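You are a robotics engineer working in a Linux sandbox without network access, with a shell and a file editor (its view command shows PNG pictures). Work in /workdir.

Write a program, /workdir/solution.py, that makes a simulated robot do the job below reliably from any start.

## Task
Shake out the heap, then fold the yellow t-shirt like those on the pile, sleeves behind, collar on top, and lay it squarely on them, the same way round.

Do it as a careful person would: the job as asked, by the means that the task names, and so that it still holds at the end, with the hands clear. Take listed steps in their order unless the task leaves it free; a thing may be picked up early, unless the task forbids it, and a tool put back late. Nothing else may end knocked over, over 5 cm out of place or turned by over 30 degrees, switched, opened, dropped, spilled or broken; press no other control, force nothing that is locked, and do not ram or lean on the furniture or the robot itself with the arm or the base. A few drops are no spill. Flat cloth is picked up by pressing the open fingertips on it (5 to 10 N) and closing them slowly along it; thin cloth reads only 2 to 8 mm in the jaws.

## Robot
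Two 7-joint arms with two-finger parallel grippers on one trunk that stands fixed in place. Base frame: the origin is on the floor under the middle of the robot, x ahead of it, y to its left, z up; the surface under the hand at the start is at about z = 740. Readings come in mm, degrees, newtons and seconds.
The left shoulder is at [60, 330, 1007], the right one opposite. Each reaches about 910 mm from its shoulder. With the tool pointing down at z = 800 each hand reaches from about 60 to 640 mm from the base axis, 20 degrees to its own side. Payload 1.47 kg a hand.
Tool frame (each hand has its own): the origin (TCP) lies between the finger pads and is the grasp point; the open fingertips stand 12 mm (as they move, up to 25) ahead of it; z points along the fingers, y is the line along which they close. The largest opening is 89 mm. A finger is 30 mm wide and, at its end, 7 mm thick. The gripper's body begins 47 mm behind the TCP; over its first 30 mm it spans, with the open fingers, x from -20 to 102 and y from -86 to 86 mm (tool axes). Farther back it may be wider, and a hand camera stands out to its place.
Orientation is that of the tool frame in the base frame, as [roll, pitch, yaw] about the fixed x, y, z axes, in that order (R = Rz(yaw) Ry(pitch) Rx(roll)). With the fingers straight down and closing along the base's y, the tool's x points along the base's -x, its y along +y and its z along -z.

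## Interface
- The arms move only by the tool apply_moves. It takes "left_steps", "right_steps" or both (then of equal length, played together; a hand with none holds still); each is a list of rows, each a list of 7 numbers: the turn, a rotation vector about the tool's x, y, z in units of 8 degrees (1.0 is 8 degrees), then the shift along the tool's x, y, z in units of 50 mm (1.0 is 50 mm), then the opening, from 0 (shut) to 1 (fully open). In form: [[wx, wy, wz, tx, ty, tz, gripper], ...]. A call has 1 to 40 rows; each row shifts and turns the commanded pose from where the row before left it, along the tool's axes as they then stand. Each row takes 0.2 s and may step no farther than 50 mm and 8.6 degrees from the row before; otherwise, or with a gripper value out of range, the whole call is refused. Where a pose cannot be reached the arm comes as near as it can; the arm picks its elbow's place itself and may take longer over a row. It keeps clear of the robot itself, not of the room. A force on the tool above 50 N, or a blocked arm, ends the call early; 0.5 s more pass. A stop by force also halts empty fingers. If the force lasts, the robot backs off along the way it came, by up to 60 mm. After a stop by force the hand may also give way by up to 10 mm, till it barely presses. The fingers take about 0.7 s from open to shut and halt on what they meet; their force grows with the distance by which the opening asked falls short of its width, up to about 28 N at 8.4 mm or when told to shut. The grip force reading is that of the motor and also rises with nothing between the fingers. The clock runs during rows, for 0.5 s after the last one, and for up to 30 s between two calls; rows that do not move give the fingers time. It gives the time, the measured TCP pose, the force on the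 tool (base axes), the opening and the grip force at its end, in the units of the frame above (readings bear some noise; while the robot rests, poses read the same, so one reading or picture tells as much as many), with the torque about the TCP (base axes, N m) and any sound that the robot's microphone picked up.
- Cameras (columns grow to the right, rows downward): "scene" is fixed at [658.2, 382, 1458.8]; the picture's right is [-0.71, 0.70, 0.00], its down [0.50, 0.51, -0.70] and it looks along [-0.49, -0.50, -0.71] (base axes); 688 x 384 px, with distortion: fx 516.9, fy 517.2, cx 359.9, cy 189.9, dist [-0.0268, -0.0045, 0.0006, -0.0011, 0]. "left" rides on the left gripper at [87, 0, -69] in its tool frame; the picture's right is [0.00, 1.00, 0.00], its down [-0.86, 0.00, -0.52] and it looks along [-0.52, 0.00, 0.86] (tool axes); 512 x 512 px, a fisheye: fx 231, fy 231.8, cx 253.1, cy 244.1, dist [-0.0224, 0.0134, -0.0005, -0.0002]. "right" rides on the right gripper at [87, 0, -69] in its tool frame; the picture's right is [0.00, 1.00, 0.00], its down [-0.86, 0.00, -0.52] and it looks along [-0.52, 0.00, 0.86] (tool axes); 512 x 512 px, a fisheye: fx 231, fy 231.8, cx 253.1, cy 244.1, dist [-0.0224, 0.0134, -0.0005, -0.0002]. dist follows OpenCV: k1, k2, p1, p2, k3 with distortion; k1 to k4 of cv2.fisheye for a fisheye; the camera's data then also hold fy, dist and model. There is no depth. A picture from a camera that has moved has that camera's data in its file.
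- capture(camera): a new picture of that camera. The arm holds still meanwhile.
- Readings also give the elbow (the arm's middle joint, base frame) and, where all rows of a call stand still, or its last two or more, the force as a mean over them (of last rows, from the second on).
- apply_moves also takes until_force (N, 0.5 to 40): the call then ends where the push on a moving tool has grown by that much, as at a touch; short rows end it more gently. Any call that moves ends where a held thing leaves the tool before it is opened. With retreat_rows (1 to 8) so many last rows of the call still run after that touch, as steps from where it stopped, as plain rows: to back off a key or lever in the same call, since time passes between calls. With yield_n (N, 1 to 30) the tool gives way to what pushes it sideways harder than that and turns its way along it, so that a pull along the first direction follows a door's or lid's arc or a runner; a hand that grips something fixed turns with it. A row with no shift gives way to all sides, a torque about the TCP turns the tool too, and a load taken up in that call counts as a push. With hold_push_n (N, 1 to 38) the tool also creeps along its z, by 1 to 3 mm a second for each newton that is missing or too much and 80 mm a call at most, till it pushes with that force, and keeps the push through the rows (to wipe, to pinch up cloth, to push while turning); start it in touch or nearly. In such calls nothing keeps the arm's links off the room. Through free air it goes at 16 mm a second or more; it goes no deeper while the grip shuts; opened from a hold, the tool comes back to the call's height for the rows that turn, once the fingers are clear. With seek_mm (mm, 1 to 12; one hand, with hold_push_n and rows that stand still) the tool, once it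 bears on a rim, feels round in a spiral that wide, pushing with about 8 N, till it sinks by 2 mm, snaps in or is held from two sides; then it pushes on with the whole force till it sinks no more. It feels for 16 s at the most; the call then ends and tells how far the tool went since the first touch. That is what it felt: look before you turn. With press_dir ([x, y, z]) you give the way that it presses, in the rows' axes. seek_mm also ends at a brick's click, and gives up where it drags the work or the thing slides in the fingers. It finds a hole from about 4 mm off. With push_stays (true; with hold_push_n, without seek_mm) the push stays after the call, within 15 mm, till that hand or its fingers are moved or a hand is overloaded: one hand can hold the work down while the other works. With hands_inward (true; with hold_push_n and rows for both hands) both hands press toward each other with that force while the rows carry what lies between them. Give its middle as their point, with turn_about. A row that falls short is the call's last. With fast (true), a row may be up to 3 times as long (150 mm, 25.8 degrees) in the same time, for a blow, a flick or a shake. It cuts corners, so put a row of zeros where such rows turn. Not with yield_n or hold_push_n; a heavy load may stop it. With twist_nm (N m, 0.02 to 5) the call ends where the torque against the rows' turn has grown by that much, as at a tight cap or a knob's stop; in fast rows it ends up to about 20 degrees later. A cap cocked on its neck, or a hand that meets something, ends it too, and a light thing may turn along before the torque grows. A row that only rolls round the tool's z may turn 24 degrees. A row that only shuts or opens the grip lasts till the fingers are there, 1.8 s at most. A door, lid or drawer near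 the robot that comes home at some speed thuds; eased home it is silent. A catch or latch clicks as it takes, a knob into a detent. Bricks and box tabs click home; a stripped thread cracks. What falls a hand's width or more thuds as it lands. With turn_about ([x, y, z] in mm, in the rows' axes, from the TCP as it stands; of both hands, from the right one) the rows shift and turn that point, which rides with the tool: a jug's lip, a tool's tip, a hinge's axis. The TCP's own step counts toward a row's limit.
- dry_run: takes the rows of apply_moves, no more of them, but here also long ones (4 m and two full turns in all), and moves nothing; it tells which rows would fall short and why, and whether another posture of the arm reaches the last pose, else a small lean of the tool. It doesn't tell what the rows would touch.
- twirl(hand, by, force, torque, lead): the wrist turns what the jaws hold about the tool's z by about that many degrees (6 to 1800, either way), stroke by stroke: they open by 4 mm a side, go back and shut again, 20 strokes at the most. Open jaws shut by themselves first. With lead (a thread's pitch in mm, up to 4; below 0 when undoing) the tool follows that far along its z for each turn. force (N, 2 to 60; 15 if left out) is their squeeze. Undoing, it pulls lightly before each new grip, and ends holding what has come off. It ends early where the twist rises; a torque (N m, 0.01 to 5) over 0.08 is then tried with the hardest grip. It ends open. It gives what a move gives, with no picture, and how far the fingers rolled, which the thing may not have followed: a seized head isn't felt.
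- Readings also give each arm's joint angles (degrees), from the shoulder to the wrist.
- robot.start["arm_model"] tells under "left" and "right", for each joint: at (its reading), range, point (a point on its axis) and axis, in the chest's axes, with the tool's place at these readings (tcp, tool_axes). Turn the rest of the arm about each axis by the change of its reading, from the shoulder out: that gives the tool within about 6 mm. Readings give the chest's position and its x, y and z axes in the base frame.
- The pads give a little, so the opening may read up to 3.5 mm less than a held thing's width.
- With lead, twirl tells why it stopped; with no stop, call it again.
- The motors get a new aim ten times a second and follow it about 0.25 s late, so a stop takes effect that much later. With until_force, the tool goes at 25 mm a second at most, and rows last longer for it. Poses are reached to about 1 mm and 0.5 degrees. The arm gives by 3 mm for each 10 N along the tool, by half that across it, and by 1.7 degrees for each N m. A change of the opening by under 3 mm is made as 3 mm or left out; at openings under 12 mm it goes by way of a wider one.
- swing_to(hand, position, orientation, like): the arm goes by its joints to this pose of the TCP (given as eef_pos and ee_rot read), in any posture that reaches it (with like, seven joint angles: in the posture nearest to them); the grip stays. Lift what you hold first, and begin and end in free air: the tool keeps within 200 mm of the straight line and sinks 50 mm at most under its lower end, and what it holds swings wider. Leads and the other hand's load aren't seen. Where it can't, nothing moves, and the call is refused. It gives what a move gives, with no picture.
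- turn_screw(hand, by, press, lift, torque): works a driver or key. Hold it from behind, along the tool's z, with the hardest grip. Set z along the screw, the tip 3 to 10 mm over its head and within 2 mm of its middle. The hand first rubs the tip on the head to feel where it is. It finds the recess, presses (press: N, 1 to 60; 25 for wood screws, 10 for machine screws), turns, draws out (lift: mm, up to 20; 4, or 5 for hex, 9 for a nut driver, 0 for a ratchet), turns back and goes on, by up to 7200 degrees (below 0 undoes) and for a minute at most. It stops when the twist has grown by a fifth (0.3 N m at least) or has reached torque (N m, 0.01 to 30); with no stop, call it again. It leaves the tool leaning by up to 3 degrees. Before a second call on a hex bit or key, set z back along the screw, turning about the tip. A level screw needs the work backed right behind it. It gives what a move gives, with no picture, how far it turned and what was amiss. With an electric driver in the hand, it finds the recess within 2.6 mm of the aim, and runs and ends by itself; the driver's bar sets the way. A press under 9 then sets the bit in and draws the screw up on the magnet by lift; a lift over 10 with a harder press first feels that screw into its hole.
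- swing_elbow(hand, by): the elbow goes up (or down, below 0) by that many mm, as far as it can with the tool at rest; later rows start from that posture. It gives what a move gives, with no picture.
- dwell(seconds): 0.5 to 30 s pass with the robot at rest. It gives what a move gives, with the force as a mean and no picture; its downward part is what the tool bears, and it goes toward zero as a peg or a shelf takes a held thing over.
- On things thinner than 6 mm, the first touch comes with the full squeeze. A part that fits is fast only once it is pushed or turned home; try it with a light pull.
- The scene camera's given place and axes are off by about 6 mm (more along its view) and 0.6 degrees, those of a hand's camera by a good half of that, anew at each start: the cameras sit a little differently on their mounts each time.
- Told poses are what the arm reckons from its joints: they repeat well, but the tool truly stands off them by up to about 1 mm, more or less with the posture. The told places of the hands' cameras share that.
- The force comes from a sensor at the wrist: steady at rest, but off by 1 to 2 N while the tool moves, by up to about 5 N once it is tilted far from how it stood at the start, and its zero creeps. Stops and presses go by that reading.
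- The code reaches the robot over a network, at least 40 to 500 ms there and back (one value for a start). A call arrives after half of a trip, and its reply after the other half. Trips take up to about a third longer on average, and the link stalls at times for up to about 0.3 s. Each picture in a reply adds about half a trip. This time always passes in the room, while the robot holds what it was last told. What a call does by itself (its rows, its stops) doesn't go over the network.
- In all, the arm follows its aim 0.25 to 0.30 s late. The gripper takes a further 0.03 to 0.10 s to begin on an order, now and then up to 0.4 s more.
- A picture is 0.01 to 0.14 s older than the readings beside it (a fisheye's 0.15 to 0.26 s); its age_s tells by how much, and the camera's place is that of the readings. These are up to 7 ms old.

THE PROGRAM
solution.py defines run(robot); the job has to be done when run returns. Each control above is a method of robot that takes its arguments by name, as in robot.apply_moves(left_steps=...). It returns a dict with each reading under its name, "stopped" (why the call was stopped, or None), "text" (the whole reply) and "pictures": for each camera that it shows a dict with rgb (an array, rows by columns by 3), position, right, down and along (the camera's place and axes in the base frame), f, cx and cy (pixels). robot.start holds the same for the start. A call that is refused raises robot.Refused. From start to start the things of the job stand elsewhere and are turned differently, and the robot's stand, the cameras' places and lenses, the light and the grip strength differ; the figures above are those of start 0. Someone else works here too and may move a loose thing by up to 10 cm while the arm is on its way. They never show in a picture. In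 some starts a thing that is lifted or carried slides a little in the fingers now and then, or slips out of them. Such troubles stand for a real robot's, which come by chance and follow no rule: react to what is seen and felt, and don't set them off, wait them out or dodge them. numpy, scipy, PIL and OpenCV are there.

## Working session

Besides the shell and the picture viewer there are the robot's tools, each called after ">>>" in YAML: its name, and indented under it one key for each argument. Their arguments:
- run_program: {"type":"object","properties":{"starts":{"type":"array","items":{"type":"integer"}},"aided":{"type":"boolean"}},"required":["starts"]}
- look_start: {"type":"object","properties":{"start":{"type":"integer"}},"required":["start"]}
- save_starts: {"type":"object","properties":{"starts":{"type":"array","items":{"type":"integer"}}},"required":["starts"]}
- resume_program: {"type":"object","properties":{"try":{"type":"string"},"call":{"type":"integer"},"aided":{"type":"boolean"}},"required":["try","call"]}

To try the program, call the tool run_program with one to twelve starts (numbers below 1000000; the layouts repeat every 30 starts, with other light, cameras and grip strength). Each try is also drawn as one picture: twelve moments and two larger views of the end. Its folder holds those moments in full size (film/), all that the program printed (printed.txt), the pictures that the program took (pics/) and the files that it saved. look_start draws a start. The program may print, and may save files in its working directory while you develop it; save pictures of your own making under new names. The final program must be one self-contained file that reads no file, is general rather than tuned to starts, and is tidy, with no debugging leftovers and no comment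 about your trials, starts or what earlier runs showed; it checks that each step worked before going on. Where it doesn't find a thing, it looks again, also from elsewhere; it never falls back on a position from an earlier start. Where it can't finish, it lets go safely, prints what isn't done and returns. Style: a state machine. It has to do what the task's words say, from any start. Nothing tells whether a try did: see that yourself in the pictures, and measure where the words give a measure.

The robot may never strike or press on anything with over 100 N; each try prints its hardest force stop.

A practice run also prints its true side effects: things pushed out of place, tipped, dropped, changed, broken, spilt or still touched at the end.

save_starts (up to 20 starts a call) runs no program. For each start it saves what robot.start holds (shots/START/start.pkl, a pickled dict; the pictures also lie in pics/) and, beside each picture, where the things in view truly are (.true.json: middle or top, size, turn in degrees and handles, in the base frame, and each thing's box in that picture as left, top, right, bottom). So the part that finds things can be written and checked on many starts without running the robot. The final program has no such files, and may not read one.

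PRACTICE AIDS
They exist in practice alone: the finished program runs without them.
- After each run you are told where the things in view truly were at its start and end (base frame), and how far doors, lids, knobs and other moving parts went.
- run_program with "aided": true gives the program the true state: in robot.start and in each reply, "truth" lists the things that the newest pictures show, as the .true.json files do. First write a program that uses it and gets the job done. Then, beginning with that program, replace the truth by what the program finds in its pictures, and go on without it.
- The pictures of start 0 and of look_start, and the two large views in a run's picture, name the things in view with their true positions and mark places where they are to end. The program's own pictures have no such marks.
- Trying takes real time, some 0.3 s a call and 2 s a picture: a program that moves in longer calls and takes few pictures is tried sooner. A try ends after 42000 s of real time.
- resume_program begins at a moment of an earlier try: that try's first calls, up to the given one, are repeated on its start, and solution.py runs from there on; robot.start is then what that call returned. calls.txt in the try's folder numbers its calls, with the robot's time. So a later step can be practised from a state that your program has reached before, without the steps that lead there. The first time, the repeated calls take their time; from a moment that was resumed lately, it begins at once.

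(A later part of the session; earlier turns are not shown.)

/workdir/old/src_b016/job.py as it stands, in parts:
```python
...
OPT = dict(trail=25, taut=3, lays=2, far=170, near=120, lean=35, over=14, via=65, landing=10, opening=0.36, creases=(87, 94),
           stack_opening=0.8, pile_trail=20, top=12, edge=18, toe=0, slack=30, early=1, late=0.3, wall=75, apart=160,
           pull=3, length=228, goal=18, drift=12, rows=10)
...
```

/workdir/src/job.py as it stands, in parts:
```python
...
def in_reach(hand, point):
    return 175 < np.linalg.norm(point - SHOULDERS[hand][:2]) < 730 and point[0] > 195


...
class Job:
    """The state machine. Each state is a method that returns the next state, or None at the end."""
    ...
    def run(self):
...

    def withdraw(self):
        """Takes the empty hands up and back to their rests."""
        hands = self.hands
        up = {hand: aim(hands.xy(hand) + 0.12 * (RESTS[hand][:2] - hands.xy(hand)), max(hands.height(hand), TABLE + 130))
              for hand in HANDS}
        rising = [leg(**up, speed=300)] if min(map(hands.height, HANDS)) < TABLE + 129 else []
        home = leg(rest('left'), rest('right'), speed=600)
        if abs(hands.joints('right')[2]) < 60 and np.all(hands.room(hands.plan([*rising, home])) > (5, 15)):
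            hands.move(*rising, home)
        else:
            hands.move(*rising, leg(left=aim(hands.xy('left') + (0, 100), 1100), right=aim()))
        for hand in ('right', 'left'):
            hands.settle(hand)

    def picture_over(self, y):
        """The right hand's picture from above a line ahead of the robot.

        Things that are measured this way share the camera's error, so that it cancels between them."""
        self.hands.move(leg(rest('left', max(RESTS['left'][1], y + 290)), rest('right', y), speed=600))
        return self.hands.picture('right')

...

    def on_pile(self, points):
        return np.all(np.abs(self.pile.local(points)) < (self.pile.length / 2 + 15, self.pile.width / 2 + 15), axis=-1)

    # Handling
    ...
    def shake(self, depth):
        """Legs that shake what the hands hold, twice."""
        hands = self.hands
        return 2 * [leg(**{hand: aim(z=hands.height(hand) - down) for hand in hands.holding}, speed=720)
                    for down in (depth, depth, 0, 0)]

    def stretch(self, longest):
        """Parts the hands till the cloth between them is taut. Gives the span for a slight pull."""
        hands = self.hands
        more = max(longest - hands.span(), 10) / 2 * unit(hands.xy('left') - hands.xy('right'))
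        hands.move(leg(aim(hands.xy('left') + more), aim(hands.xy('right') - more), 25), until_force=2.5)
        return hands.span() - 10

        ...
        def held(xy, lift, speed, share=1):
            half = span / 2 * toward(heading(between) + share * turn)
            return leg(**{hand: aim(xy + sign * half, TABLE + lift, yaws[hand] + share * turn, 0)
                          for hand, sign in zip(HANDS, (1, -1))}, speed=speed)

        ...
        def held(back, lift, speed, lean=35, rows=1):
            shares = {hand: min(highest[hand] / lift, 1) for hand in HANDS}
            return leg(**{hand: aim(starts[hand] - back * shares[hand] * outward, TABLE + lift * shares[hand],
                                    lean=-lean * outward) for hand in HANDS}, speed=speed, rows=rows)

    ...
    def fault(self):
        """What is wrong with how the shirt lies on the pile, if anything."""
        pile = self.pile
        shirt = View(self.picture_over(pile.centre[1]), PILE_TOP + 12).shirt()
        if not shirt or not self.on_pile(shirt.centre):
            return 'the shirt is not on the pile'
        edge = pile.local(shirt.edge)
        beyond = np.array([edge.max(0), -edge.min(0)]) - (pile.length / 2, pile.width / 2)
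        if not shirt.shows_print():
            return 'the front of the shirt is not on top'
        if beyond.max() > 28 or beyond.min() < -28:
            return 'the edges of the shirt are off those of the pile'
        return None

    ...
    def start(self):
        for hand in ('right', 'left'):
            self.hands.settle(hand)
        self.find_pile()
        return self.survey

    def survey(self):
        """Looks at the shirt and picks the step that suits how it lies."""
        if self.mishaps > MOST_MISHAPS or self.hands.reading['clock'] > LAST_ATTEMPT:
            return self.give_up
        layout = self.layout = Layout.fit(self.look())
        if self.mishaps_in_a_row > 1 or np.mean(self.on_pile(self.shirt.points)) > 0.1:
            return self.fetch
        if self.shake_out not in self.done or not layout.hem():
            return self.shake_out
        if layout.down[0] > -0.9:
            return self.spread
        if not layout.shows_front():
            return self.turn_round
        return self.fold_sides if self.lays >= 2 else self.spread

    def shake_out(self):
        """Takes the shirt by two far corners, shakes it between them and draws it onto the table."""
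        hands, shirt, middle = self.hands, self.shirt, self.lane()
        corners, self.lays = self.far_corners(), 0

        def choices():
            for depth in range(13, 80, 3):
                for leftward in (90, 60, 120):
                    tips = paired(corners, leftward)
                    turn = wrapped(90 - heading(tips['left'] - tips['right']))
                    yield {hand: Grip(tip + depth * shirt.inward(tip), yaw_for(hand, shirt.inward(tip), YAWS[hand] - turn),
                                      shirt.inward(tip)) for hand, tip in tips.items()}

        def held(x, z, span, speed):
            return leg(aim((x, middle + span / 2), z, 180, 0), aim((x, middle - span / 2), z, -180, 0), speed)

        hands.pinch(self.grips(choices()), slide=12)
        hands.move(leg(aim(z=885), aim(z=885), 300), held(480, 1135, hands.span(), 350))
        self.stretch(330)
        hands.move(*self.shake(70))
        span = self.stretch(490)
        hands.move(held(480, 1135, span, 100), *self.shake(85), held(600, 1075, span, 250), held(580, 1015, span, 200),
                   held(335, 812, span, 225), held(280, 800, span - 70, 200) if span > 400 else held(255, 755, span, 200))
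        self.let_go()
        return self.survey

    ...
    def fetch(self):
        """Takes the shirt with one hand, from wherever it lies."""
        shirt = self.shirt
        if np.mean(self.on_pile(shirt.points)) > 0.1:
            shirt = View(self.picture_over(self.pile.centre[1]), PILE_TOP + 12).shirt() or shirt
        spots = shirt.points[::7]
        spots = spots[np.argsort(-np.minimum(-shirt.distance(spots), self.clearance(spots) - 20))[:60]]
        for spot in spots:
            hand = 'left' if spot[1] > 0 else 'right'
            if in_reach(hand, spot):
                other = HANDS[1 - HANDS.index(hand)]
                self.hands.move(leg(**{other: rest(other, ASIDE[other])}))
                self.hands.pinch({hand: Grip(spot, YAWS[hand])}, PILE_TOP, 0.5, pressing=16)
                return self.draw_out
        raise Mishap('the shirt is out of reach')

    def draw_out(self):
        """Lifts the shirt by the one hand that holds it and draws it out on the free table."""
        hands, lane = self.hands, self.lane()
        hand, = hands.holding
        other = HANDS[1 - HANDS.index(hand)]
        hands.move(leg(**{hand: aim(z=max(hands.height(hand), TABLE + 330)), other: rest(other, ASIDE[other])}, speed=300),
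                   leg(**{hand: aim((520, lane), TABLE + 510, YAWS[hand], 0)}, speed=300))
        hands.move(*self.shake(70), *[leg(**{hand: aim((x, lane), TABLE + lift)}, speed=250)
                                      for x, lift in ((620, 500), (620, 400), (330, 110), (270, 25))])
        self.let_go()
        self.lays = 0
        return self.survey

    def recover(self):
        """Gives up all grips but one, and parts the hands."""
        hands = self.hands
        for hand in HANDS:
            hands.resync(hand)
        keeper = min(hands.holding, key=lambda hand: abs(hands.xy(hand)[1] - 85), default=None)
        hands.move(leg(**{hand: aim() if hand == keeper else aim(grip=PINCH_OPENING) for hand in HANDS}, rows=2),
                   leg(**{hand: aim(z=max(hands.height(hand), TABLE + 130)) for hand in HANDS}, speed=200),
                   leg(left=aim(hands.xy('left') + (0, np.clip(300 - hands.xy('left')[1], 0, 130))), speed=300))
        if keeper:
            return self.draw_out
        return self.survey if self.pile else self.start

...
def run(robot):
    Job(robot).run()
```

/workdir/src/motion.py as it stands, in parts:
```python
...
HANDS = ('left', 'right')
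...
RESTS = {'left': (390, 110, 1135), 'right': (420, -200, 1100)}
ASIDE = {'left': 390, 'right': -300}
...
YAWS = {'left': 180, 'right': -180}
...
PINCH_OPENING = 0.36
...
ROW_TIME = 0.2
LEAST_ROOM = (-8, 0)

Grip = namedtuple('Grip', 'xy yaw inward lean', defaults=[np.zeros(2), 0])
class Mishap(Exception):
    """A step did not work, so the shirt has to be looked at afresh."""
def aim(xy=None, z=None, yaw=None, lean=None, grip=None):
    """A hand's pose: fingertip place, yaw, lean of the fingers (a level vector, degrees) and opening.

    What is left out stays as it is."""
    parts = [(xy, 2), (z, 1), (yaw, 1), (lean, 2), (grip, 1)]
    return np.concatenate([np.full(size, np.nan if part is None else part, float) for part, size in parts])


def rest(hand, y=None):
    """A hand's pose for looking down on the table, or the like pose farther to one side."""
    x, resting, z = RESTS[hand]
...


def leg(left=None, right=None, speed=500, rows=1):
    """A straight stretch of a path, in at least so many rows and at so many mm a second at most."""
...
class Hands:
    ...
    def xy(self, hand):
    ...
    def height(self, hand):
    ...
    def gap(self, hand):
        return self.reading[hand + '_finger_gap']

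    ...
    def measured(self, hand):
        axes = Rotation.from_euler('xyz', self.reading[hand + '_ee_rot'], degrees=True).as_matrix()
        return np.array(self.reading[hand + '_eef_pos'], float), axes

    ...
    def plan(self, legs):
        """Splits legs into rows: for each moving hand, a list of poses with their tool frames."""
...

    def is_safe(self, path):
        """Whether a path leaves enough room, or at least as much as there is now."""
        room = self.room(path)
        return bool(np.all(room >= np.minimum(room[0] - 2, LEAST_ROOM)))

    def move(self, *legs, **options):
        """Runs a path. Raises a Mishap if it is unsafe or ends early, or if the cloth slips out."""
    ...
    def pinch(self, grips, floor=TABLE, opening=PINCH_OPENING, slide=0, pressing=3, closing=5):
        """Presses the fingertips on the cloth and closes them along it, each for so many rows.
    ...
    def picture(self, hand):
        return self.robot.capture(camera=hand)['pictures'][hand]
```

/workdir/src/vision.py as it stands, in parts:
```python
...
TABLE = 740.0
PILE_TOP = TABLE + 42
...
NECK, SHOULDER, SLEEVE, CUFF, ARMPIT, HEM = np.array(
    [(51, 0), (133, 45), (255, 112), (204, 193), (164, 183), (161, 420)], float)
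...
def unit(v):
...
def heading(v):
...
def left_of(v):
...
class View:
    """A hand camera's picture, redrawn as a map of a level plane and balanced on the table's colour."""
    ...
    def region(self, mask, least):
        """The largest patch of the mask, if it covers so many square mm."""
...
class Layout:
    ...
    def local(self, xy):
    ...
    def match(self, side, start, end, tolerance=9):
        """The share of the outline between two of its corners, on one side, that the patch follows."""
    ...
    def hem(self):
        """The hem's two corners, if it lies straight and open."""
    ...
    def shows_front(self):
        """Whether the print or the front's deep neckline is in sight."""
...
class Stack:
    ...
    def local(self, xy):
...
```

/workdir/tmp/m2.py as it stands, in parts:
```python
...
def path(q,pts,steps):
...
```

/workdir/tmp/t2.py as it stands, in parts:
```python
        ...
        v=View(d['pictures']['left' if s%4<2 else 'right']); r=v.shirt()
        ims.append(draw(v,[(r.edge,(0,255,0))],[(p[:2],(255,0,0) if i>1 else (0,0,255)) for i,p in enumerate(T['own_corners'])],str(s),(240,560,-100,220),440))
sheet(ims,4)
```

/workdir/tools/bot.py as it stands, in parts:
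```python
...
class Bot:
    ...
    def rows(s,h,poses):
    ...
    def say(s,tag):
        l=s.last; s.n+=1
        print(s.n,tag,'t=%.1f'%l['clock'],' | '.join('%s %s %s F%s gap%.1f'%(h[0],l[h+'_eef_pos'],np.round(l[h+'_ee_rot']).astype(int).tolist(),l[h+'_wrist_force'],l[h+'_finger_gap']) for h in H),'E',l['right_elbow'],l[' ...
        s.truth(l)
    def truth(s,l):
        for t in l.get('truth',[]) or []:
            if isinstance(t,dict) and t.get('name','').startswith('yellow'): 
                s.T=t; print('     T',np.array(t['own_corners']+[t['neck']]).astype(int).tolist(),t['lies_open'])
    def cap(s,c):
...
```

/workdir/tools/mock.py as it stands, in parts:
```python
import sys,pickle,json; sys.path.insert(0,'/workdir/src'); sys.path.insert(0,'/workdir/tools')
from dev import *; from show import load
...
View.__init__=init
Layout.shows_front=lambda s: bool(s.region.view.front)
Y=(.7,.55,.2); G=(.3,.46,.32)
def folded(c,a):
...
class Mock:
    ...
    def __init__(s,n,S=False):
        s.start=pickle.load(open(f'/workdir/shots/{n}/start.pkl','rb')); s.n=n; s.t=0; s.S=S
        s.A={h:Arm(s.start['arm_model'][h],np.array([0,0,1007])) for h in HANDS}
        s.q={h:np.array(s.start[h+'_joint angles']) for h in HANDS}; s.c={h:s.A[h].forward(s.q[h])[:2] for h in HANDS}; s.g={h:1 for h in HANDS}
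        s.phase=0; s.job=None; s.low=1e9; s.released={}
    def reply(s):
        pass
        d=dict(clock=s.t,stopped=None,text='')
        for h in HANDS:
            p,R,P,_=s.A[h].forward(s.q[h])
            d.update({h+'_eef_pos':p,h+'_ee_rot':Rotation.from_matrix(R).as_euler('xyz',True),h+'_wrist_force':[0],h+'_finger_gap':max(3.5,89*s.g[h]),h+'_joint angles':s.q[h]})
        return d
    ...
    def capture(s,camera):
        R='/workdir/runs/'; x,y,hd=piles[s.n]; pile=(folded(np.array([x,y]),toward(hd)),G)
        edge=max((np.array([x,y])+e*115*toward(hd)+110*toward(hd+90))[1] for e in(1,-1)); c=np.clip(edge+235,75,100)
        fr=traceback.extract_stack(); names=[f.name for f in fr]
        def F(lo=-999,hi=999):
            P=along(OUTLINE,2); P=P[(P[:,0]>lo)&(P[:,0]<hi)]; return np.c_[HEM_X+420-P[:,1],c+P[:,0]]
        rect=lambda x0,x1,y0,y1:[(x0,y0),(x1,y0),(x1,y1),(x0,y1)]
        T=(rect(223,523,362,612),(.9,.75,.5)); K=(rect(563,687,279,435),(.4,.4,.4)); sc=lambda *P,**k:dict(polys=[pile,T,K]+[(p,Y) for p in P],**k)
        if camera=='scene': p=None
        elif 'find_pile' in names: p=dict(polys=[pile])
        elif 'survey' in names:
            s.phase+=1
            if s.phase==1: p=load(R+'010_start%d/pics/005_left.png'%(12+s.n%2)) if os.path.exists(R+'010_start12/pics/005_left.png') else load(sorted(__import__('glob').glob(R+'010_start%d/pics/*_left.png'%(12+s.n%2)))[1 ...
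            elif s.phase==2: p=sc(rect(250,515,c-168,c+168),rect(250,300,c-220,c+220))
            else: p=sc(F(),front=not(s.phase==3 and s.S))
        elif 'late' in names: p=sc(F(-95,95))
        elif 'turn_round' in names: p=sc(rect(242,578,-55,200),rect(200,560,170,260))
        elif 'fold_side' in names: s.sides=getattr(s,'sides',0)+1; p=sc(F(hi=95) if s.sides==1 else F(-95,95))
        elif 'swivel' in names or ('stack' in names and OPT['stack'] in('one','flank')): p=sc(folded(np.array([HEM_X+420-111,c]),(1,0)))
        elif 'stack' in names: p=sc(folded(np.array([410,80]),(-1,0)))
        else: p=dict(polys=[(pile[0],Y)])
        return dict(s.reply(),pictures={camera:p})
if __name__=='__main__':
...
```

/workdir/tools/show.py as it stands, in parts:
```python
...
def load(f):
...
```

```bash
cd /workdir; python - <<'E'
p='/workdir/src/motion.py'; s=open(p).read()
s=s.replace('''    def is_safe(self, path):
        """Whether a path leaves enough room, or at least as much as there is now."""
        room = self.room(path)
        return bool(np.all(room >= np.minimum(room[0] - 2, LEAST_ROOM)))''','''    def is_safe(self, path, least=LEAST_ROOM):
        """Whether a path leaves enough room, or at least as much as there is now."""
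        room = self.room(path)
        return bool(np.all(room >= np.minimum(room[0] - 3, least)))''')
open(p,'w').write(s)
p='/workdir/src/job.py'; s=open(p).read()
s=s.replace('''np.all(hands.room(hands.plan([*rising, home])) > (5, 15)):''','''hands.is_safe(hands.plan([*rising, home]), (5, 15)):''')
s=s.replace('''            hands.move(*rising, leg(left=aim(hands.xy('left') + (0, 100), 1100), right=aim()))''','''            hands.move(*rising, leg(left=rest('left', np.clip(hands.xy('right')[1] + 290, RESTS['left'][1], ASIDE['left']))))''')
s=s.replace('''        self.stretch(330)
        hands.move(*self.shake(70))
''','''        hands.move(held(480, 1135, self.stretch(330), 100), *self.shake(70))
''')
a=s.index("        shirt = self.shirt\n        if np.mean(self.on_pile(shirt.points)) > 0.1:"); b=s.index("        raise Mishap('the shirt is out of reach')")
s=s[:a]+'''        shirt = self.shirt
        spots = shirt.points[::7]
        merit = np.minimum(-shirt.distance(spots), self.clearance(spots) - 20)
        if self.covers_pile(shirt):
            shirt = View(self.picture_over(self.pile.centre[1]), PILE_TOP + 12).shirt() or shirt
            spots = shirt.points[::7]
            merit = -shirt.distance(spots) - np.linalg.norm(spots - self.pile.centre, axis=1) / 3
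        for spot in spots[np.argsort(-merit)]:
            hand, other = HANDS if spot[1] > 0 else HANDS[::-1]
            if in_reach(hand, spot):
                self.hands.move(leg(**{other: rest(other, ASIDE[other])}))
                self.hands.pinch({hand: Grip(spot, YAWS[hand])}, PILE_TOP, 0.5, pressing=18)
                return self.draw_out
'''+s[b:]
s=s.replace('''    def on_pile(self, points):
        return np.all(np.abs(self.pile.local(points)) < (self.pile.length / 2 + 15, self.pile.width / 2 + 15), axis=-1)
''','''    def covers_pile(self, shirt):
        """Whether more than a tip of the shirt lies over the pile."""
        over = np.abs(self.pile.local(shirt.points)) < (self.pile.length / 2, self.pile.width / 2)
        return np.sum(over.all(axis=1)) * View.CELL ** 2 > 6000
''')
s=s.replace("np.mean(self.on_pile(self.shirt.points)) > 0.1","self.covers_pile(self.shirt)").replace("not self.on_pile(shirt.centre)","not self.covers_pile(shirt)")
s=s.replace('''        hand, = hands.holding
        other = HANDS[1 - HANDS.index(hand)]
''','''        hand, other = HANDS if 'left' in hands.holding else HANDS[::-1]
''')
open(p,'w').write(s)
E
cat > src/dev.py <<'E'
import json, os, sys, time, traceback, functools
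sys.path.insert(0,'/workdir/src')
import numpy as np
import job, motion, vision
from job import *
LOG=[None]; OPT={}
def log(*a):
    if LOG[0] is None: print(*a)
    else: print(*a,file=LOG[0],flush=True)
def r(a,n=0): return np.round(np.asarray(a,float),n).astype(int if n==0 else float).tolist()
class Stop(Exception): pass
class Spy:
    def __init__(s,robot,limit): s.r=robot; s.start=robot.start; s.Refused=robot.Refused; s.n=0; s.limit=limit; s.note=''
    def __getattr__(s,name):
        def f(**kw):
            l=getattr(s.r,name)(**kw); s.n+=1; s.last=l
            if name=='capture':
                log(s.n,'cap',kw['camera'])
                for t in l.get('truth') or []:
                    if isinstance(t,dict) and t.get('name','').startswith('yellow') and 'own_corners' in t:
                        log('     T',r(t['own_corners']+[t['neck']]),t['lies_open'],t['top_z'],'C',r(t['corners']))
            else:
                n=len(kw.get('left_steps') or kw.get('right_steps') or [])
                log(s.n,name[:2]+str(n),'t=%.1f'%l['clock'],'|'.join('%s%s F%s g%.1f'%(h[0],r(l[h+'_eef_pos']),r(l[h+'_wrist_force']),l[h+'_finger_gap']) for h in HANDS).replace(', ',','),'e'+str(r(l.get('right_elbow',0))).replace(' ',''),'j'+str(r(l['right_joint angles'][:3])).replace(' ',''),s.note,(l['stopped'] or '')[:50],'REACH' if 'out of reach' in l['text'] else ''); s.note=''
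            if l.get('clock',0)>s.limit: raise Stop()
            return l
        return f
STATES='start survey shake_out spread turn_round fold_sides stack inspect fetch draw_out recover give_up'.split()
class DevJob(Job):
    def __init__(s,robot):
        super().__init__(robot); s.spy=robot; s.states=[]
        room=s.hands.room
        def logged(path):
            v=room(path); robot.note='m'+str(r(v.min(0))).replace(', ',',')
            if v.min()<0: log('   MARGIN',r(v.min(0)),'rows',v.argmin(0).tolist(),'of',len(v)-1,'first',r(v[0]))
            return v
        s.hands.room=logged
        for name in STATES: setattr(s,name,s.wrap(name,getattr(s,name)))
    def wrap(s,name,f):
        def g():
            log('==',name); s.states.append(''.join(w[0] for w in name.split('_')) if '_' in name else name[:3])
            try: return f()
            except (Mishap,s.spy.Refused) as e:
                log('MISHAP',e); s.states.append('!'+str(e)[:22]+'!')
                if s.mishaps>=OPT.get('fails',3): raise Stop()
                raise
        g.__name__=name; return g
    def snapshot(s,camera='scene'):
        if OPT.get('snap',1): log('snap'); s.spy.capture(camera=camera)
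    def survey(s):
        nxt=Job.survey(s); L=s.layout
        log('   fit',round(L.score),'area',round(s.shirt.area/100),r(L.pose),'front',L.shows_front(),'hem',r(np.linalg.norm(np.subtract(*L.hem()))) if L.hem() else None,[[r(10*L.match(sd,a,b,11)) for a,b in((NECK,SLEEVE),(SLEEVE,CUFF),(ARMPIT,HEM),(HEM,HEM*(0,1)))] for sd in(1,-1)])
        return nxt
    def tuck(s,crease,outward):
        log('   crease',r(crease)); v=super().tuck(crease,outward); log('   lies  ',r(v),'off',r((v-crease)@outward)); return v
    def carry(s,middle,ahead,span,length):
        log('   carry',r(middle),r(heading(ahead)),r(span),r(length),'pile',r(s.pile.centre),r(heading(s.pile.ahead),1),r([s.pile.length,s.pile.width])); return super().carry(middle,ahead,span,length)
    def fault(s):
        f=super().fault(); P=s.pile; last=s.spy.last
        y=View(last['pictures']['right'],PILE_TOP+12).shirt()
        if y:
            e=P.local(y.edge); top=e[:,0].max(); w=[e[np.abs(top-e[:,0]-v)<6][:,1] for v in (50,120,195)]
            t=('RESULT',f and 'FAULT','along',r([e[:,0].min(),top]),'sides',[(r(x.max()),r(x.min())) for x in w if len(x)],'pile',r([P.length,P.width])); log('  ',*t); s.states.append(' '.join(map(str,t)))
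        log('TRUTH',json.dumps([t for t in last.get('truth') or [] if 'shirt' in t['name']]))
        s.snapshot()
        return f
def go(robot,cls=DevJob,limit=220,file=False,**opt):
    if file: LOG[0]=open('log.txt','w')
    OPT.update(opt); log(opt)
    for k,v in opt.items():
        if k.isupper(): assert hasattr(job,k),k; setattr(job,k,v)
    J=cls(Spy(robot,limit)); go.job=J
    if hasattr(robot,'job'): robot.job=J
    try: J.run()
    except Stop: J.states.append('TIME')
    except Exception: log(traceback.format_exc()); J.states.append(traceback.format_exc()[-200:])
    print(*[x for x in J.states if x!='sur'])
E
python - <<'E'
p='/workdir/tools/mock.py'; s=open(p).read()
s=s.replace("Layout.shows_front=lambda s: bool(s.region.view.front)","Layout.shows_front=lambda s: bool(s.region.view.front)\nRegion.shows_print=lambda s: True")
a=s.index("        if camera=='scene': p=None"); b=s.index("        return dict(s.reply(),pictures={camera:p})")
s=s[:a]+'''        st=[x for x in s.job.states if x in('so','spr','tr','fs','sta','do','ins')]; last=st[-1] if st else None
        if camera=='scene': p=None
        elif 'find_pile' in names: p=dict(polys=[pile])
        elif 'tuck' in names: s.sides=getattr(s,'sides',0)+1; p=sc(F(hi=90) if s.sides%2==1 else F(-90,90))
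        elif 'stack' in names: p=sc(F(-90,90))
        elif 'fault' in names or last=='ins': p=dict(polys=[(pile[0]+(0,s.off),Y)]); s.off=0 if 'fetch' in names else s.off
        elif last in(None,'do'): p=s.heap and sc(s.heap()) or load(sorted(__import__('glob').glob(R+'010_start%d/pics/*_left.png'%(12+s.n%2)))[1]); s.sides=0
        elif last=='so': p=sc(rect(250,515,c-160,c+160),rect(250,300,c-220,c+220))
        elif last=='tr': p=sc(rect(250,570,-55,200),rect(200,560,170,260))
        else: p=sc(F(),front=not(s.S and 'tr' not in st))
'''+s[b:]
s=s.replace("s.phase=0; s.job=None;","s.phase=0; s.job=None; s.off=0; s.heap=None; s.slip=None; s.calls=0; s.empty=set();")
s=s.replace("h+'_finger_gap':max(3.5,89*s.g[h])","h+'_finger_gap':max(0 if h in s.empty else 3.5,89*s.g[h])")
s=s.replace("        for h in HANDS:\n            rows=k.get(h+'_steps'); \n","        s.calls+=1; cut=None; s.empty={h for h in s.empty if s.g[h]==0}\n        if s.slip and s.calls==s.slip[0] and s.g[s.slip[1]]==0 and not hold_push_n: cut=s.slip[2]; s.empty.add(s.slip[1]); s.slipped=True\n        for h in HANDS:\n            rows=k.get(h+'_steps'); \n            if rows and cut: rows=rows[:max(1,int(cut*len(rows)))]\n")
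open(p,'w').write(s)
E
python tools/mock.py 21 "S=1,snap=0" | cut -c1-200
```

```text
{'S': 1, 'snap': 0}Traceback (most recent call last):
  File "/workdir/tools/mock.py", line 77, in <module>
    go(Mock(int(sys.argv[1]),o.get('S')),**o)
    ~~^^^^^^^^^^^^^^^^^^^^^^^^^^^^^^^^^^^^^^^
  File "/workdir/src/dev.py", line 71, in go
    if k.isupper(): assert hasattr(job,k),k; setattr(job,k,v)
                           ~~~~~~~^^^^^^^
AssertionError: S
```

```bash
cd /workdir; sed -i "s/if k.isupper(): assert/if k.isupper() and len(k)>1: assert/" src/dev.py; python tools/mock.py 21 "S=1,snap=0" | cut -c1-200
```

```text
{'S': 1, 'snap': 0}
== start
1 sw0 t=1.8 l[392,246,1109] F[0] g89.0|r[420,-200,1125] F[0] g89.0 e0 j[1,-18,15]   
2 sw0 t=3.6 l[390,110,1160] F[0] g89.0|r[420,-200,1125] F[0] g89.0 e0 j[1,-18,15]   
3 ap1 t=4.6 l[390,110,1160] F[0] g32.0|r[420,-200,1125] F[0] g32.0 e0 j[1,-18,15] m[194,98]  
4 cap right
== survey
5 ap1 t=5.6 l[390,110,1160] F[0] g32.0|r[420,-200,1125] F[0] g32.0 e0 j[1,-18,15] m[194,98]  
6 cap left
   fit 1663 area 1447 [653, 75, 90] front False hem 318 [[10, 10, 10, 10], [10, 10, 10, 10]]
== shake_out
7 ap9 t=8.2 l[534,302,771] F[0] g32.0|r[534,-152,771] F[0] g32.0 e0 j[6,25,15] m[194,98]  
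8 ap8 t=10.6 l[530,288,767] F[0] g3.5|r[530,-138,767] F[0] g3.5 e0 j[7,26,15] m[307,116]  
9 ap7 t=12.8 l[480,288,1160] F[0] g3.5|r[480,-138,1160] F[0] g3.5 e0 j[5,0,19] m[306,106]  
10 ap1 t=13.8 l[480,293,1160] F[0] g3.5|r[480,-143,1160] F[0] g3.5 e0 j[5,-1,19] m[306,106]  
11 ap9 t=16.4 l[480,288,1160] F[0] g3.5|r[480,-138,1160] F[0] g3.5 e0 j[5,0,19] m[306,105]  
12 ap7 t=18.4 l[480,315,1160] F[0] g3.5|r[480,-165,1160] F[0] g3.5 e0 j[3,-3,17] m[306,102]  
13 ap24 t=24.0 l[284,274,824] F[0] g3.5|r[280,-125,825] F[0] g3.5 e0 j[17,-20,29] m[277,92]  
14 ap2 t=25.2 l[285,274,838] F[0] g19.6|r[280,-125,839] F[0] g19.6 e0 j[17,-23,28] m[276,87]  
== survey
15 ap5 t=27.0 l[390,110,1160] F[0] g32.0|r[420,-200,1125] F[0] g32.0 e0 j[6,-18,11] m[194,78]  
16 cap left
   fit 700 area 918 [93, 76, 270] front False hem 316 [[0, 4, 10, 10], [0, 4, 10, 10]]
== spread
17 ap7 t=29.2 l[499,217,771] F[0] g32.0|r[499,-64,771] F[0] g32.0 e0 j[17,26,14] m[56,90]  
18 ap8 t=31.6 l[485,217,767] F[0] g3.5|r[485,-64,767] F[0] g3.5 e0 j[18,25,14] m[56,148]  
19 ap10 t=34.4 l[441,242,1255] F[0] g3.5|r[438,-43,1255] F[0] g3.5 e0 j[21,11,21] m[56,115]  
20 ap32 t=41.6 l[265,217,777] F[0] g3.5|r[262,-67,777] F[0] g3.5 e0 j[23,-2,30] m[56,113]  
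21 ap4 t=43.2 l[236,215,790] F[0] g19.6|r[232,-67,791] F[0] g19.6 e0 j[27,-9,32] m[52,108]  
== survey
22 ap6 t=45.2 l[390,110,1160] F[0] g32.0|r[420,-200,1125] F[0] g32.0 e0 j[-3,-19,18] m[51,61]  
23 sw0 t=47.0 l[390,110,1160] F[0] g32.0|r[420,-200,1125] F[0] g32.0 e0 j[-3,-19,18]   
24 cap left
   fit 1663 area 1447 [653, 75, 90] front False hem 318 [[10, 10, 10, 10], [10, 10, 10, 10]]
== turn_round
25 ap7 t=49.2 l[251,215,773] F[0] g32.0|r[249,-67,771] F[0] g32.0 e0 j[23,-3,32] m[120,75]  
26 ap8 t=51.6 l[264,215,769] F[0] g3.5|r[263,-67,767] F[0] g3.5 e0 j[22,0,31] m[128,123]  
27 ap13 t=55.0 l[577,102,1254] F[0] g3.5|r[296,98,1254] F[0] g3.5 e0 j[23,16,54] m[33,68]  
28 ap14 t=58.6 l[553,-56,779] F[0] g3.5|r[267,-54,779] F[0] g3.5 e0 j[6,-1,48] m[15,127]  
29 ap4 t=60.2 l[553,-81,793] F[0] g19.6|r[267,-79,793] F[0] g19.6 e0 j[7,-9,45] m[110,121]  
== survey
30 ap5 t=62.0 l[390,110,1160] F[0] g32.0|r[420,-200,1125] F[0] g32.0 e0 j[-1,-18,17] m[64,96]  
31 cap left
   fit 756 area 1063 [408, 364, 180] front False hem 316 [[0, 3, 10, 10], [0, 0, 10, 10]]
== spread
32 ap7 t=64.2 l[270,-41,771] F[0] g32.0|r[551,-41,771] F[0] g32.0 e0 j[12,36,20] m[79,100]  
33 ap8 t=66.6 l[270,-27,767] F[0] g3.5|r[551,-27,767] F[0] g3.5 e0 j[14,38,20] m[114,148]  
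34 ap13 t=70.0 l[441,242,1255] F[0] g3.5|r[438,-43,1255] F[0] g3.5 e0 j[24,11,17] m[106,139]  
35 ap32 t=77.2 l[265,217,777] F[0] g3.5|r[262,-67,777] F[0] g3.5 e0 j[27,-2,26] m[132,112]  
36 ap4 t=78.8 l[236,215,790] F[0] g19.6|r[232,-67,791] F[0] g19.6 e0 j[31,-9,28] m[128,106]  
== survey
37 ap6 t=80.8 l[390,110,1160] F[0] g32.0|r[420,-200,1125] F[0] g32.0 e0 j[37,-18,-13] m[125,40]  
38 sw0 t=82.6 l[390,110,1160] F[0] g32.0|r[420,-200,1125] F[0] g32.0 e0 j[1,-18,15]   
39 cap left
   fit 1663 area 1447 [653, 75, 90] front True hem 318 [[10, 10, 10, 10], [10, 10, 10, 10]]
== fold_sides
   crease [[631, 167], [236, 173]]
40 ap8 t=85.0 l[609,167,771] F[0] g32.0|r[253,173,771] F[0] g32.0 e0 j[36,35,36] m[59,98]  
41 ap8 t=87.4 l[609,152,767] F[0] g3.5|r[253,158,767] F[0] g3.5 e0 j[34,34,36] m[94,220]  
42 ap18 t=91.8 l[611,181,770] F[0] g3.5|r[251,186,770] F[0] g3.5 e0 j[59,65,31] m[55,179]  
43 ap3 t=93.2 l[611,203,784] F[0] g19.6|r[251,207,785] F[0] g19.6 e0 j[60,64,31] m[74,343]  
44 ap6 t=95.2 l[390,110,1160] F[0] g32.0|r[420,-200,1125] F[0] g32.0 e0 j[5,-18,12] m[42,92]  
45 sw0 t=97.0 l[390,110,1160] F[0] g32.0|r[420,-200,1125] F[0] g32.0 e0 j[5,-18,12]   
46 cap left
   lies   [[630, 164], [234, 165]] off [-3, -8]
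   crease [[631, -18], [235, -27]]
47 ap7 t=99.2 l[253,-27,771] F[0] g32.0|r[609,-19,771] F[0] g32.0 e0 j[18,46,15] m[103,92]  
48 ap8 t=101.6 l[253,-12,767] F[0] g3.5|r[609,-4,767] F[0] g3.5 e0 j[20,48,15] m[145,174]  
49 ap18 t=106.0 l[251,-40,770] F[0] g3.5|r[611,-32,770] F[0] g3.5 e0 j[-11,48,38] m[108,68]  
50 ap3 t=107.4 l[251,-62,784] F[0] g19.6|r[611,-54,784] F[0] g19.6 e0 j[-15,45,39] m[133,56]  
51 ap5 t=109.2 l[390,110,1160] F[0] g32.0|r[420,-200,1125] F[0] g32.0 e0 j[-31,-24,39] m[80,50]  
52 sw0 t=111.0 l[390,110,1160] F[0] g32.0|r[420,-200,1125] F[0] g32.0 e0 j[1,-18,15]   
53 cap left
   lies   [[630, -14], [234, -15]] off [-5, -12]
== stack
54 ap2 t=112.2 l[390,110,1160] F[0] g32.0|r[420,-358,1125] F[0] g32.0 e0 j[-5,-22,1] m[194,91]  
55 cap right
56 ap4 t=113.8 l[390,365,1160] F[0] g32.0|r[420,75,1125] F[0] g32.0 e0 j[21,18,36] m[174,91]  
57 cap right
58 ap7 t=116.0 l[408,152,771] F[0] g71.2|r[408,4,768] F[0] g71.2 e0 j[9,26,34] m[20,128]  
59 ap13 t=119.4 l[421,152,767] F[0] g3.5|r[421,4,764] F[0] g3.5 e0 j[9,28,33] m[20,141]  
   carry [421, 75] 0 142 238 pile [391, -358] 21.9 [222, 187]
60 ap20 t=124.2 l[506,-240,1040] F[0] g3.5|r[552,-355,1042] F[0] g3.5 e0 j[-22,3,19] m[11,78]  
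61 ap15 t=128.0 l[274,-320,818] F[0] g3.5|r[329,-458,818] F[0] g3.5 e0 j[-32,-21,10] m[11,20]  
62 ap3 t=129.4 l[263,-324,832] F[0] g26.7|r[318,-463,832] F[0] g26.7 e0 j[-32,-26,8] m[20,16]  
== inspect
63 ap7 t=131.6 l[390,110,1160] F[0] g32.0|r[420,-200,1125] F[0] g32.0 e0 j[-47,-31,48] m[20,16]  
64 sw0 t=133.4 l[390,110,1160] F[0] g32.0|r[420,-200,1125] F[0] g32.0 e0 j[1,-18,15]   
65 ap2 t=134.6 l[390,110,1160] F[0] g32.0|r[420,-358,1125] F[0] g32.0 e0 j[-5,-22,1] m[194,91]  
66 cap right
   RESULT None along [-110, 113] sides [(93, -93), (92, -93), (92, -92)] pile [222, 187]
TRUTH []
The shirt lies folded on the pile.
sta so spr tr spr fs sta ins RESULT None along [-110, 113] sides [(93, -93), (92, -93), (92, -92)] pile [222, 187]
```

```bash
cd /workdir; wc -l src/*.py; cat > tmp/m6.py <<'E'
"""forced slips in the mock: does recovery find room?"""
import sys,io,contextlib,re; sys.path.insert(0,'tools'); sys.path.insert(0,'.')
from mock import *
import dev
n=int(sys.argv[1])
class J(DevJob):
    def draw_out(s):
        Job.draw_out(s); s.withdraw(); raise Stop()
for call in eval(sys.argv[2]):
  for hand,cut in (('left',.5),('right',.6)):
    M=Mock(n,True); M.slip=(call,hand,cut); M.slipped=False
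    class K(J):
        def survey(s):
            if M.calls>call: raise Stop()
            return super().survey()
    with contextlib.redirect_stdout(io.StringIO()) as f: go(M,K,limit=400,snap=0,fails=4)
    t=f.getvalue()
    if M.slipped: print(call,hand,t.splitlines()[-1][:150],*re.findall(r'MARGIN (\[.*?\])',t),*re.findall(r'IK.*',t)[:2],flush=True)
E
(python tmp/m6.py 21 "(7,8,9,10,11,16,17,22,23,28,29)" > tmp/o1.txt 2>&1 &
python tmp/m6.py 21 "(34,39,46,47)" > tmp/o2.txt 2>&1; python tmp/m6.py 2 "(46,47)" >> tmp/o2.txt 2>&1; wait); cat tmp/o1.txt tmp/o2.txt
```

```text
   77 src/dev.py
  422 src/job.py
  263 src/motion.py
  317 src/vision.py
 1079 total
7 left sta so !the cloth slipped out ! rec do TIME
7 right sta so !the cloth slipped out ! rec do TIME
8 left sta so !the cloth slipped out ! rec do TIME
8 right sta so !the cloth slipped out ! rec do TIME
9 left sta so !the cloth slipped out ! rec do TIME
9 right sta so !the cloth slipped out ! rec do TIME
10 left sta so !a move ended early! rec TIME
10 right sta so !a move ended early! rec TIME
16 left sta so spr !a move ended early! rec TIME
16 right sta so spr !a move ended early! rec TIME
22 left sta so spr tr !a move ended early! rec TIME
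22 right sta so spr tr !a move ended early! rec TIME
28 left sta so spr tr spr !a move ended early! rec TIME
28 right sta so spr tr spr !a move ended early! rec TIME
46 left sta so spr tr spr fs sta !a move ended early! rec TIME
46 right sta so spr tr spr fs sta !a move ended early! rec TIME
46 left sta so spr tr spr fs sta !a move ended early! rec !the arms have no room ! rec !the arms have no room ! rec !the arms have no room ! rec !the arms hav [22, -2] [22, -2] [22, -2] [22, -2]
46 right sta so spr tr spr fs sta !a move ended early! rec !the arms have no room ! rec !the arms have no room ! rec !the arms have no room ! rec !the arms hav [22, -2] [22, -2] [22, -2] [22, -2]
```

```bash
cd /workdir; python - <<'E'
p='/workdir/src/job.py'; s=open(p).read()
s=s.replace('''    def withdraw(self):
        """Takes the empty hands up and back to their rests."""
        hands = self.hands
        up = {hand: aim(hands.xy(hand) + 0.12 * (RESTS[hand][:2] - hands.xy(hand)), max(hands.height(hand), TABLE + 130))
              for hand in HANDS}
        rising = [leg(**up, speed=300)] if min(map(hands.height, HANDS)) < TABLE + 129 else []
        home = leg(rest('left'), rest('right'), speed=600)
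''','''    def rising(self):
        """Legs that take the hands up off the table, a little toward their rests."""
        hands = self.hands
        up = {hand: aim(hands.xy(hand) + 0.12 * (RESTS[hand][:2] - hands.xy(hand)), max(hands.height(hand), TABLE + 130))
              for hand in HANDS}
        return [leg(**up, speed=300)] if min(map(hands.height, HANDS)) < TABLE + 129 else []

    def withdraw(self):
        """Takes the empty hands up and back to their rests."""
        hands, rising = self.hands, self.rising()
        home = leg(rest('left'), rest('right'), speed=600)
''')
a=s.index("        hands.move(leg(**{hand: aim() if hand == keeper"); b=s.index("        if keeper:")
s=s[:a]+'''        hands.move(leg(**{hand: aim() if hand == keeper else aim(grip=PINCH_OPENING) for hand in HANDS}, rows=2),
                   *self.rising())
        hands.move(leg(left=aim(hands.xy('left') + (0, np.clip(300 - hands.xy('left')[1], 0, 150))), speed=300))
'''+s[b:]
open(p,'w').write(s)
p='/workdir/src/motion.py'; s=open(p).read()
s=s.replace("LEAST_ROOM = (-8, 0)","LEAST_ROOM = (-8, -5)")
open(p,'w').write(s)
p='/workdir/tools/mock.py'; s=open(p).read()
s=s.replace("s.calls+=1; cut=None;","s.calls+=1; s.closed=getattr(s,'closed',[])+[s.calls]*(s.g['left']==0 and not hold_push_n); cut=None;")
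open(p,'w').write(s)
E
cat > tmp/m6.py <<'E'
"""forced slips in the mock: does recovery find room?"""
import sys,io,contextlib,re; sys.path.insert(0,'tools'); sys.path.insert(0,'.')
from mock import *
import dev
n=int(sys.argv[1])
M=Mock(n,True)
with contextlib.redirect_stdout(io.StringIO()) as f: go(M,limit=400,snap=0)
print(f.getvalue().splitlines()[-1][:60],M.closed)
class J(DevJob):
    def draw_out(s):
        Job.draw_out(s); s.withdraw(); raise Stop()
for call in M.closed[eval(sys.argv[2])]:
  for hand,cut in (('left',.4),('right',.7),('left',.9),('right',.15)):
    M=Mock(n,True); M.slip=(call,hand,cut); M.slipped=False
    class K(J):
        def survey(s):
            if M.calls>call: s.withdraw(); raise Stop()
            return super().survey()
    with contextlib.redirect_stdout(io.StringIO()) as f: go(M,K,limit=400,snap=0,fails=2)
    t=f.getvalue()
    if M.slipped: print(n,call,hand,cut,t.splitlines()[-1][:150].replace('the cloth slipped out ','slip'),*re.findall(r'MARGIN (\[.*?\])',t),*re.findall(r'IK.*',t)[:2],flush=True)
E
time (python tmp/m6.py 21 "slice(0,18)" > tmp/o1.txt 2>&1 &
python tmp/m6.py 21 "slice(18,99)" > tmp/o2.txt 2>&1; python tmp/m6.py 2 "slice(-3,99)" >> tmp/o2.txt 2>&1; wait); cat tmp/o1.txt tmp/o2.txt | grep -v "slip! rec do TIME$" | grep -v "early! rec TIME$"; cat tmp/o1.txt tmp/o2.txt | wc -l
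```

```text
 []
 []
 []
3
real	0m1.520s
user	0m2.300s
sys	0m0.271s
```

```bash
cd /workdir; python tools/mock.py 21 "S=1,snap=0" | tail -12 | cut -c1-200; grep -n "s.calls" tools/mock.py
```

```text
                   ~~~~~~~~~~~~~~~~~~~~~~^^^^^^^^^^^^^^^^^^^^^^^^^^^^^^^^^^^^^^^^^^^^^^^^^^^^^^^^^^^^^^^
  File "/workdir/src/dev.py", line 16, in f
    l=getattr(s.r,name)(**kw); s.n+=1; s.last=l
  File "/workdir/tools/mock.py", line 39, in apply_moves
    s.calls+=1; s.closed=getattr(s,'closed',[])+[s.calls]*(s.g['left']==0 and not hold_push_n); cut=None; s.empty={h for h in s.empty if s.g[h]==0}
                                                ~~~~~~~~~^^~~~~~~~~~~~~~~~~~~~~~~~~~~~~~~~~~~~
TypeError: can't multiply sequence by non-int of type 'numpy.bool'

sta pty={h for h in s.empty if s.g[h]==0}
                                                ~~~~~~~~~^^~~~~~~~~~~~~~~~~~~~~~~~~~~~~~~~~~~~
TypeError: can't multiply sequence by non-int of type 'numpy.bool'

28:        s.phase=0; s.job=None; s.off=0; s.heap=None; s.slip=None; s.calls=0; s.empty=set(); s.low=1e9; s.released={}
39:        s.calls+=1; s.closed=getattr(s,'closed',[])+[s.calls]*(s.g['left']==0 and not hold_push_n); cut=None; s.empty={h for h in s.empty if s.g[h]==0}
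40:        if s.slip and s.calls==s.slip[0] and s.g[s.slip[1]]==0 and not hold_push_n: cut=s.slip[2]; s.empty.add(s.slip[1]); s.slipped=True
```

```bash
cd /workdir; sed -i "s/\[s.calls\]\*(s.g\['left'\]==0 and not hold_push_n)/[s.calls]*bool(s.g['left']==0 and not hold_push_n)/" tools/mock.py
time (python tmp/m6.py 21 "slice(0,12)" > tmp/o1.txt 2>&1 &
python tmp/m6.py 21 "slice(12,99)" > tmp/o2.txt 2>&1; python tmp/m6.py 2 "slice(-3,99)" >> tmp/o2.txt 2>&1; wait); cat tmp/o1.txt tmp/o2.txt | grep -v "slip! rec do TIME$" | grep -v "early! rec TIME$"; cat tmp/o1.txt tmp/o2.txt | wc -l
```

```text
sta so spr tr spr fs sta ins RESULT None along [-110, 113] s [5, 6, 7, 8, 9, 10, 14, 15, 16, 20, 21, 22, 26, 27, 28, 32, 33, 37, 38, 44, 45, 46]
21 16 left 0.9 sta so spr tr TIME
21 22 left 0.9 sta so spr tr spr TIME
sta so spr tr spr fs sta ins RESULT None along [-110, 113] s [5, 6, 7, 8, 9, 10, 14, 15, 16, 20, 21, 22, 26, 27, 28, 32, 33, 37, 38, 44, 45, 46]
21 28 left 0.9 sta so spr tr spr fs sta ins RESULT None along [-110, 113] sides [(93, -93), (92, -93), (92, -92)] pile [222, 187]
21 46 right 0.7 sta so spr tr spr fs sta ins RESULT None along [-110, 113] sides [(93, -93), (92, -93), (92, -92)] pile [222, 187]
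21 46 left 0.9 sta so spr tr spr fs sta ins RESULT None along [-110, 113] sides [(93, -93), (92, -93), (92, -92)] pile [222, 187]
sta so spr tr spr fs sta ins RESULT None along [-111, 113] s [5, 6, 7, 8, 9, 10, 14, 15, 16, 20, 21, 22, 26, 27, 28, 32, 33, 37, 38, 44, 45, 46]
2 45 left 0.9 sta so spr tr spr fs sta !slip! rec do TIME [194, -72] IK right 4.676919892796345
103
real	5m4.726s
user	6m51.253s
sys	0m0.901s
```

```bash
cd /workdir; cat > tmp/m7.py <<'E'
"""random heaps in the mock: can shake_out take them?"""
import sys,io,contextlib,re; sys.path.insert(0,'tools'); sys.path.insert(0,'.')
from mock import *
rng=np.random.default_rng(int(sys.argv[1]))
for k in range(int(sys.argv[2])):
    while 1:
        a=np.array([rng.uniform(240,660),rng.uniform(-130,300)]); b=np.array([rng.uniform(240,660),rng.uniform(-130,300)])
        if 230<np.linalg.norm(a-b)<520: break
    nrm=left_of(unit(b-a)); f=rng.uniform(.25,.75); m=a+f*(b-a)
    P=np.array([a,m+rng.uniform(20,110)*nrm,b,m-rng.uniform(20,110)*nrm])
    M=Mock(3); M.heap=lambda:P
    lim=[]
    class K(DevJob):
        def survey(s):
            if 'so' in s.states: raise Stop()
            return super().survey()
    real=M.reply
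    def rep():
        lim.append([M.q['left'][6],M.q['right'][6]]); return real()
    M.reply=rep
    with contextlib.redirect_stdout(io.StringIO()) as f: go(M,K,limit=400,snap=0,fails=0)
    t=f.getvalue(); ms=np.array([eval(x) for x in re.findall(r' m(\[.*?\])',t)])
    print(r(a),r(b),t.splitlines()[-1][:60],ms.min(0),'j7',r(np.min(lim,0)),r(np.max(lim,0)),*re.findall(r'MARGIN (\[.*?\] rows.*?of \d+)',t)[-1:],*re.findall(r'IK.*',t)[:1],flush=True)
E
time (python tmp/m7.py 1 25 > tmp/o1.txt 2>&1 & python tmp/m7.py 2 25 > tmp/o2.txt 2>&1; wait); cat tmp/o1.txt tmp/o2.txt; python - <<'E'
import pickle
s=pickle.load(open('/workdir/shots/3/start.pkl','rb')); print(s['arm_model']['left']['range'],s['arm_model']['right']['range'])
E
```

```text
[471, -118] [556, 101] sta so TIME [194  94] j7 [-134, 15] [34, 36]
[356, -61] [647, 92] sta so TIME [194  94] j7 [-134, 15] [34, 36]
[497, 264] [257, 97] sta so TIME [194  94] j7 [-134, 15] [34, 36]
[598, 125] [349, 231] sta so TIME [194  94] j7 [-134, 15] [34, 36]
[320, 215] [320, -95] sta so TIME [194  94] j7 [-134, 15] [34, 36]
[438, -12] [243, 148] sta so TIME [194  94] j7 [-134, 15] [34, 36]
[330, 145] [578, 284] sta so TIME [194  94] j7 [-134, 15] [34, 36]
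[561, 170] [294, 32] sta so TIME [194  94] j7 [-134, 15] [34, 36]
[459, 3] [406, 275] sta so TIME [194  94] j7 [-134, 15] [34, 36]
[452, -123] [447, 288] sta so TIME [194  94] j7 [-134, 15] [34, 36]
[328, 259] [247, 1] sta so TIME [194  94] j7 [-134, 15] [34, 36]
[346, -98] [644, 102] sta so TIME [194  94] j7 [-134, 15] [34, 36]
[254, -50] [523, 115] sta so TIME [194  94] j7 [-134, 15] [34, 36]
[466, 64] [642, 280] sta so TIME [194  94] j7 [-134, 15] [34, 36]
[634, -120] [290, 25] sta so TIME [194  94] j7 [-134, 15] [34, 36]
[513, 131] [254, 55] sta so TIME [194  94] j7 [-134, 15] [34, 36]
[435, 250] [373, -121] sta so TIME [194  94] j7 [-134, 15] [34, 36]
[645, 194] [382, -73] sta so TIME [194  94] j7 [-134, 15] [34, 36]
[416, -95] [629, 138] sta so TIME [194  94] j7 [-134, 15] [34, 36]
[279, 142] [499, -116] sta so TIME [194  94] j7 [-134, 15] [34, 36]
[522, 168] [309, -120] sta so TIME [194  94] j7 [-134, 15] [34, 36]
[450, 53] [482, 286] sta so TIME [194  94] j7 [-134, 15] [34, 36]
[653, -129] [394, -105] sta so TIME [194  94] j7 [-134, 15] [34, 36]
[274, -13] [482, 216] sta so TIME [194  94] j7 [-134, 15] [34, 36]
[553, -75] [579, 227] sta so TIME [194  94] j7 [-134, 15] [34, 36]
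[350, -2] [582, -90] sta so TIME [194  94] j7 [-134, 15] [34, 36]
[263, -12] [516, 112] sta so TIME [194  94] j7 [-134, 15] [34, 36]
[614, 203] [374, 267] sta so TIME [194  94] j7 [-134, 15] [34, 36]
[284, -43] [611, 162] sta so TIME [194  94] j7 [-134, 15] [34, 36]
[282, -113] [535, 66] sta so TIME [194  94] j7 [-134, 15] [34, 36]
[287, -121] [590, -87] sta so TIME [194  94] j7 [-134, 15] [34, 36]
[529, 109] [258, -3] sta so TIME [194  94] j7 [-134, 15] [34, 36]
[264, 292] [427, 7] sta so TIME [194  94] j7 [-134, 15] [34, 36]
[622, 284] [265, -40] sta so TIME [194  94] j7 [-134, 15] [34, 36]
[318, 66] [521, 258] sta so TIME [194  94] j7 [-134, 15] [34, 36]
[650, 134] [276, -20] sta so TIME [194  94] j7 [-134, 15] [34, 36]
[241, 260] [522, -42] sta so TIME [194  94] j7 [-134, 15] [34, 36]
[289, 286] [636, -25] sta so TIME [194  94] j7 [-134, 15] [34, 36]
[531, 253] [341, -64] sta so TIME [194  94] j7 [-134, 15] [34, 36]
[538, 188] [649, -15] sta so TIME [194  94] j7 [-134, 15] [34, 36]
[513, 279] [304, 93] sta so TIME [194  94] j7 [-134, 15] [34, 36]
[549, 249] [287, -46] sta so TIME [194  94] j7 [-134, 15] [34, 36]
[246, 209] [546, 261] sta so TIME [194  94] j7 [-134, 15] [34, 36]
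[359, 80] [614, -25] sta so TIME [194  94] j7 [-134, 15] [34, 36]
[439, -52] [576, 134] sta so TIME [194  94] j7 [-134, 15] [34, 36]
[522, 185] [351, -125] sta so TIME [194  94] j7 [-134, 15] [34, 36]
[305, 56] [491, 295] sta so TIME [194  94] j7 [-134, 15] [34, 36]
[259, 138] [447, -25] sta so TIME [194  94] j7 [-134, 15] [34, 36]
[635, 136] [307, -19] sta so TIME [194  94] j7 [-134, 15] [34, 36]
[366, -106] [557, 26] sta so TIME [194  94] j7 [-134, 15] [34, 36]
[[-175.0, 175.0], [-116.0, 118.0], [-175.0, 175.0], [-3.0, 181.0], [-175.0, 175.0], [-95.0, 178.0], [-175.0, 175.0]] [[-175.0, 175.0], [-116.0, 118.0], [-175.0, 175.0], [-3.0, 181.0], [-175.0, 175.0], [-95.0, 178.0], [-175.0, 175.0]]
real	0m35.740s
user	1m7.659s
sys	0m0.635s
```

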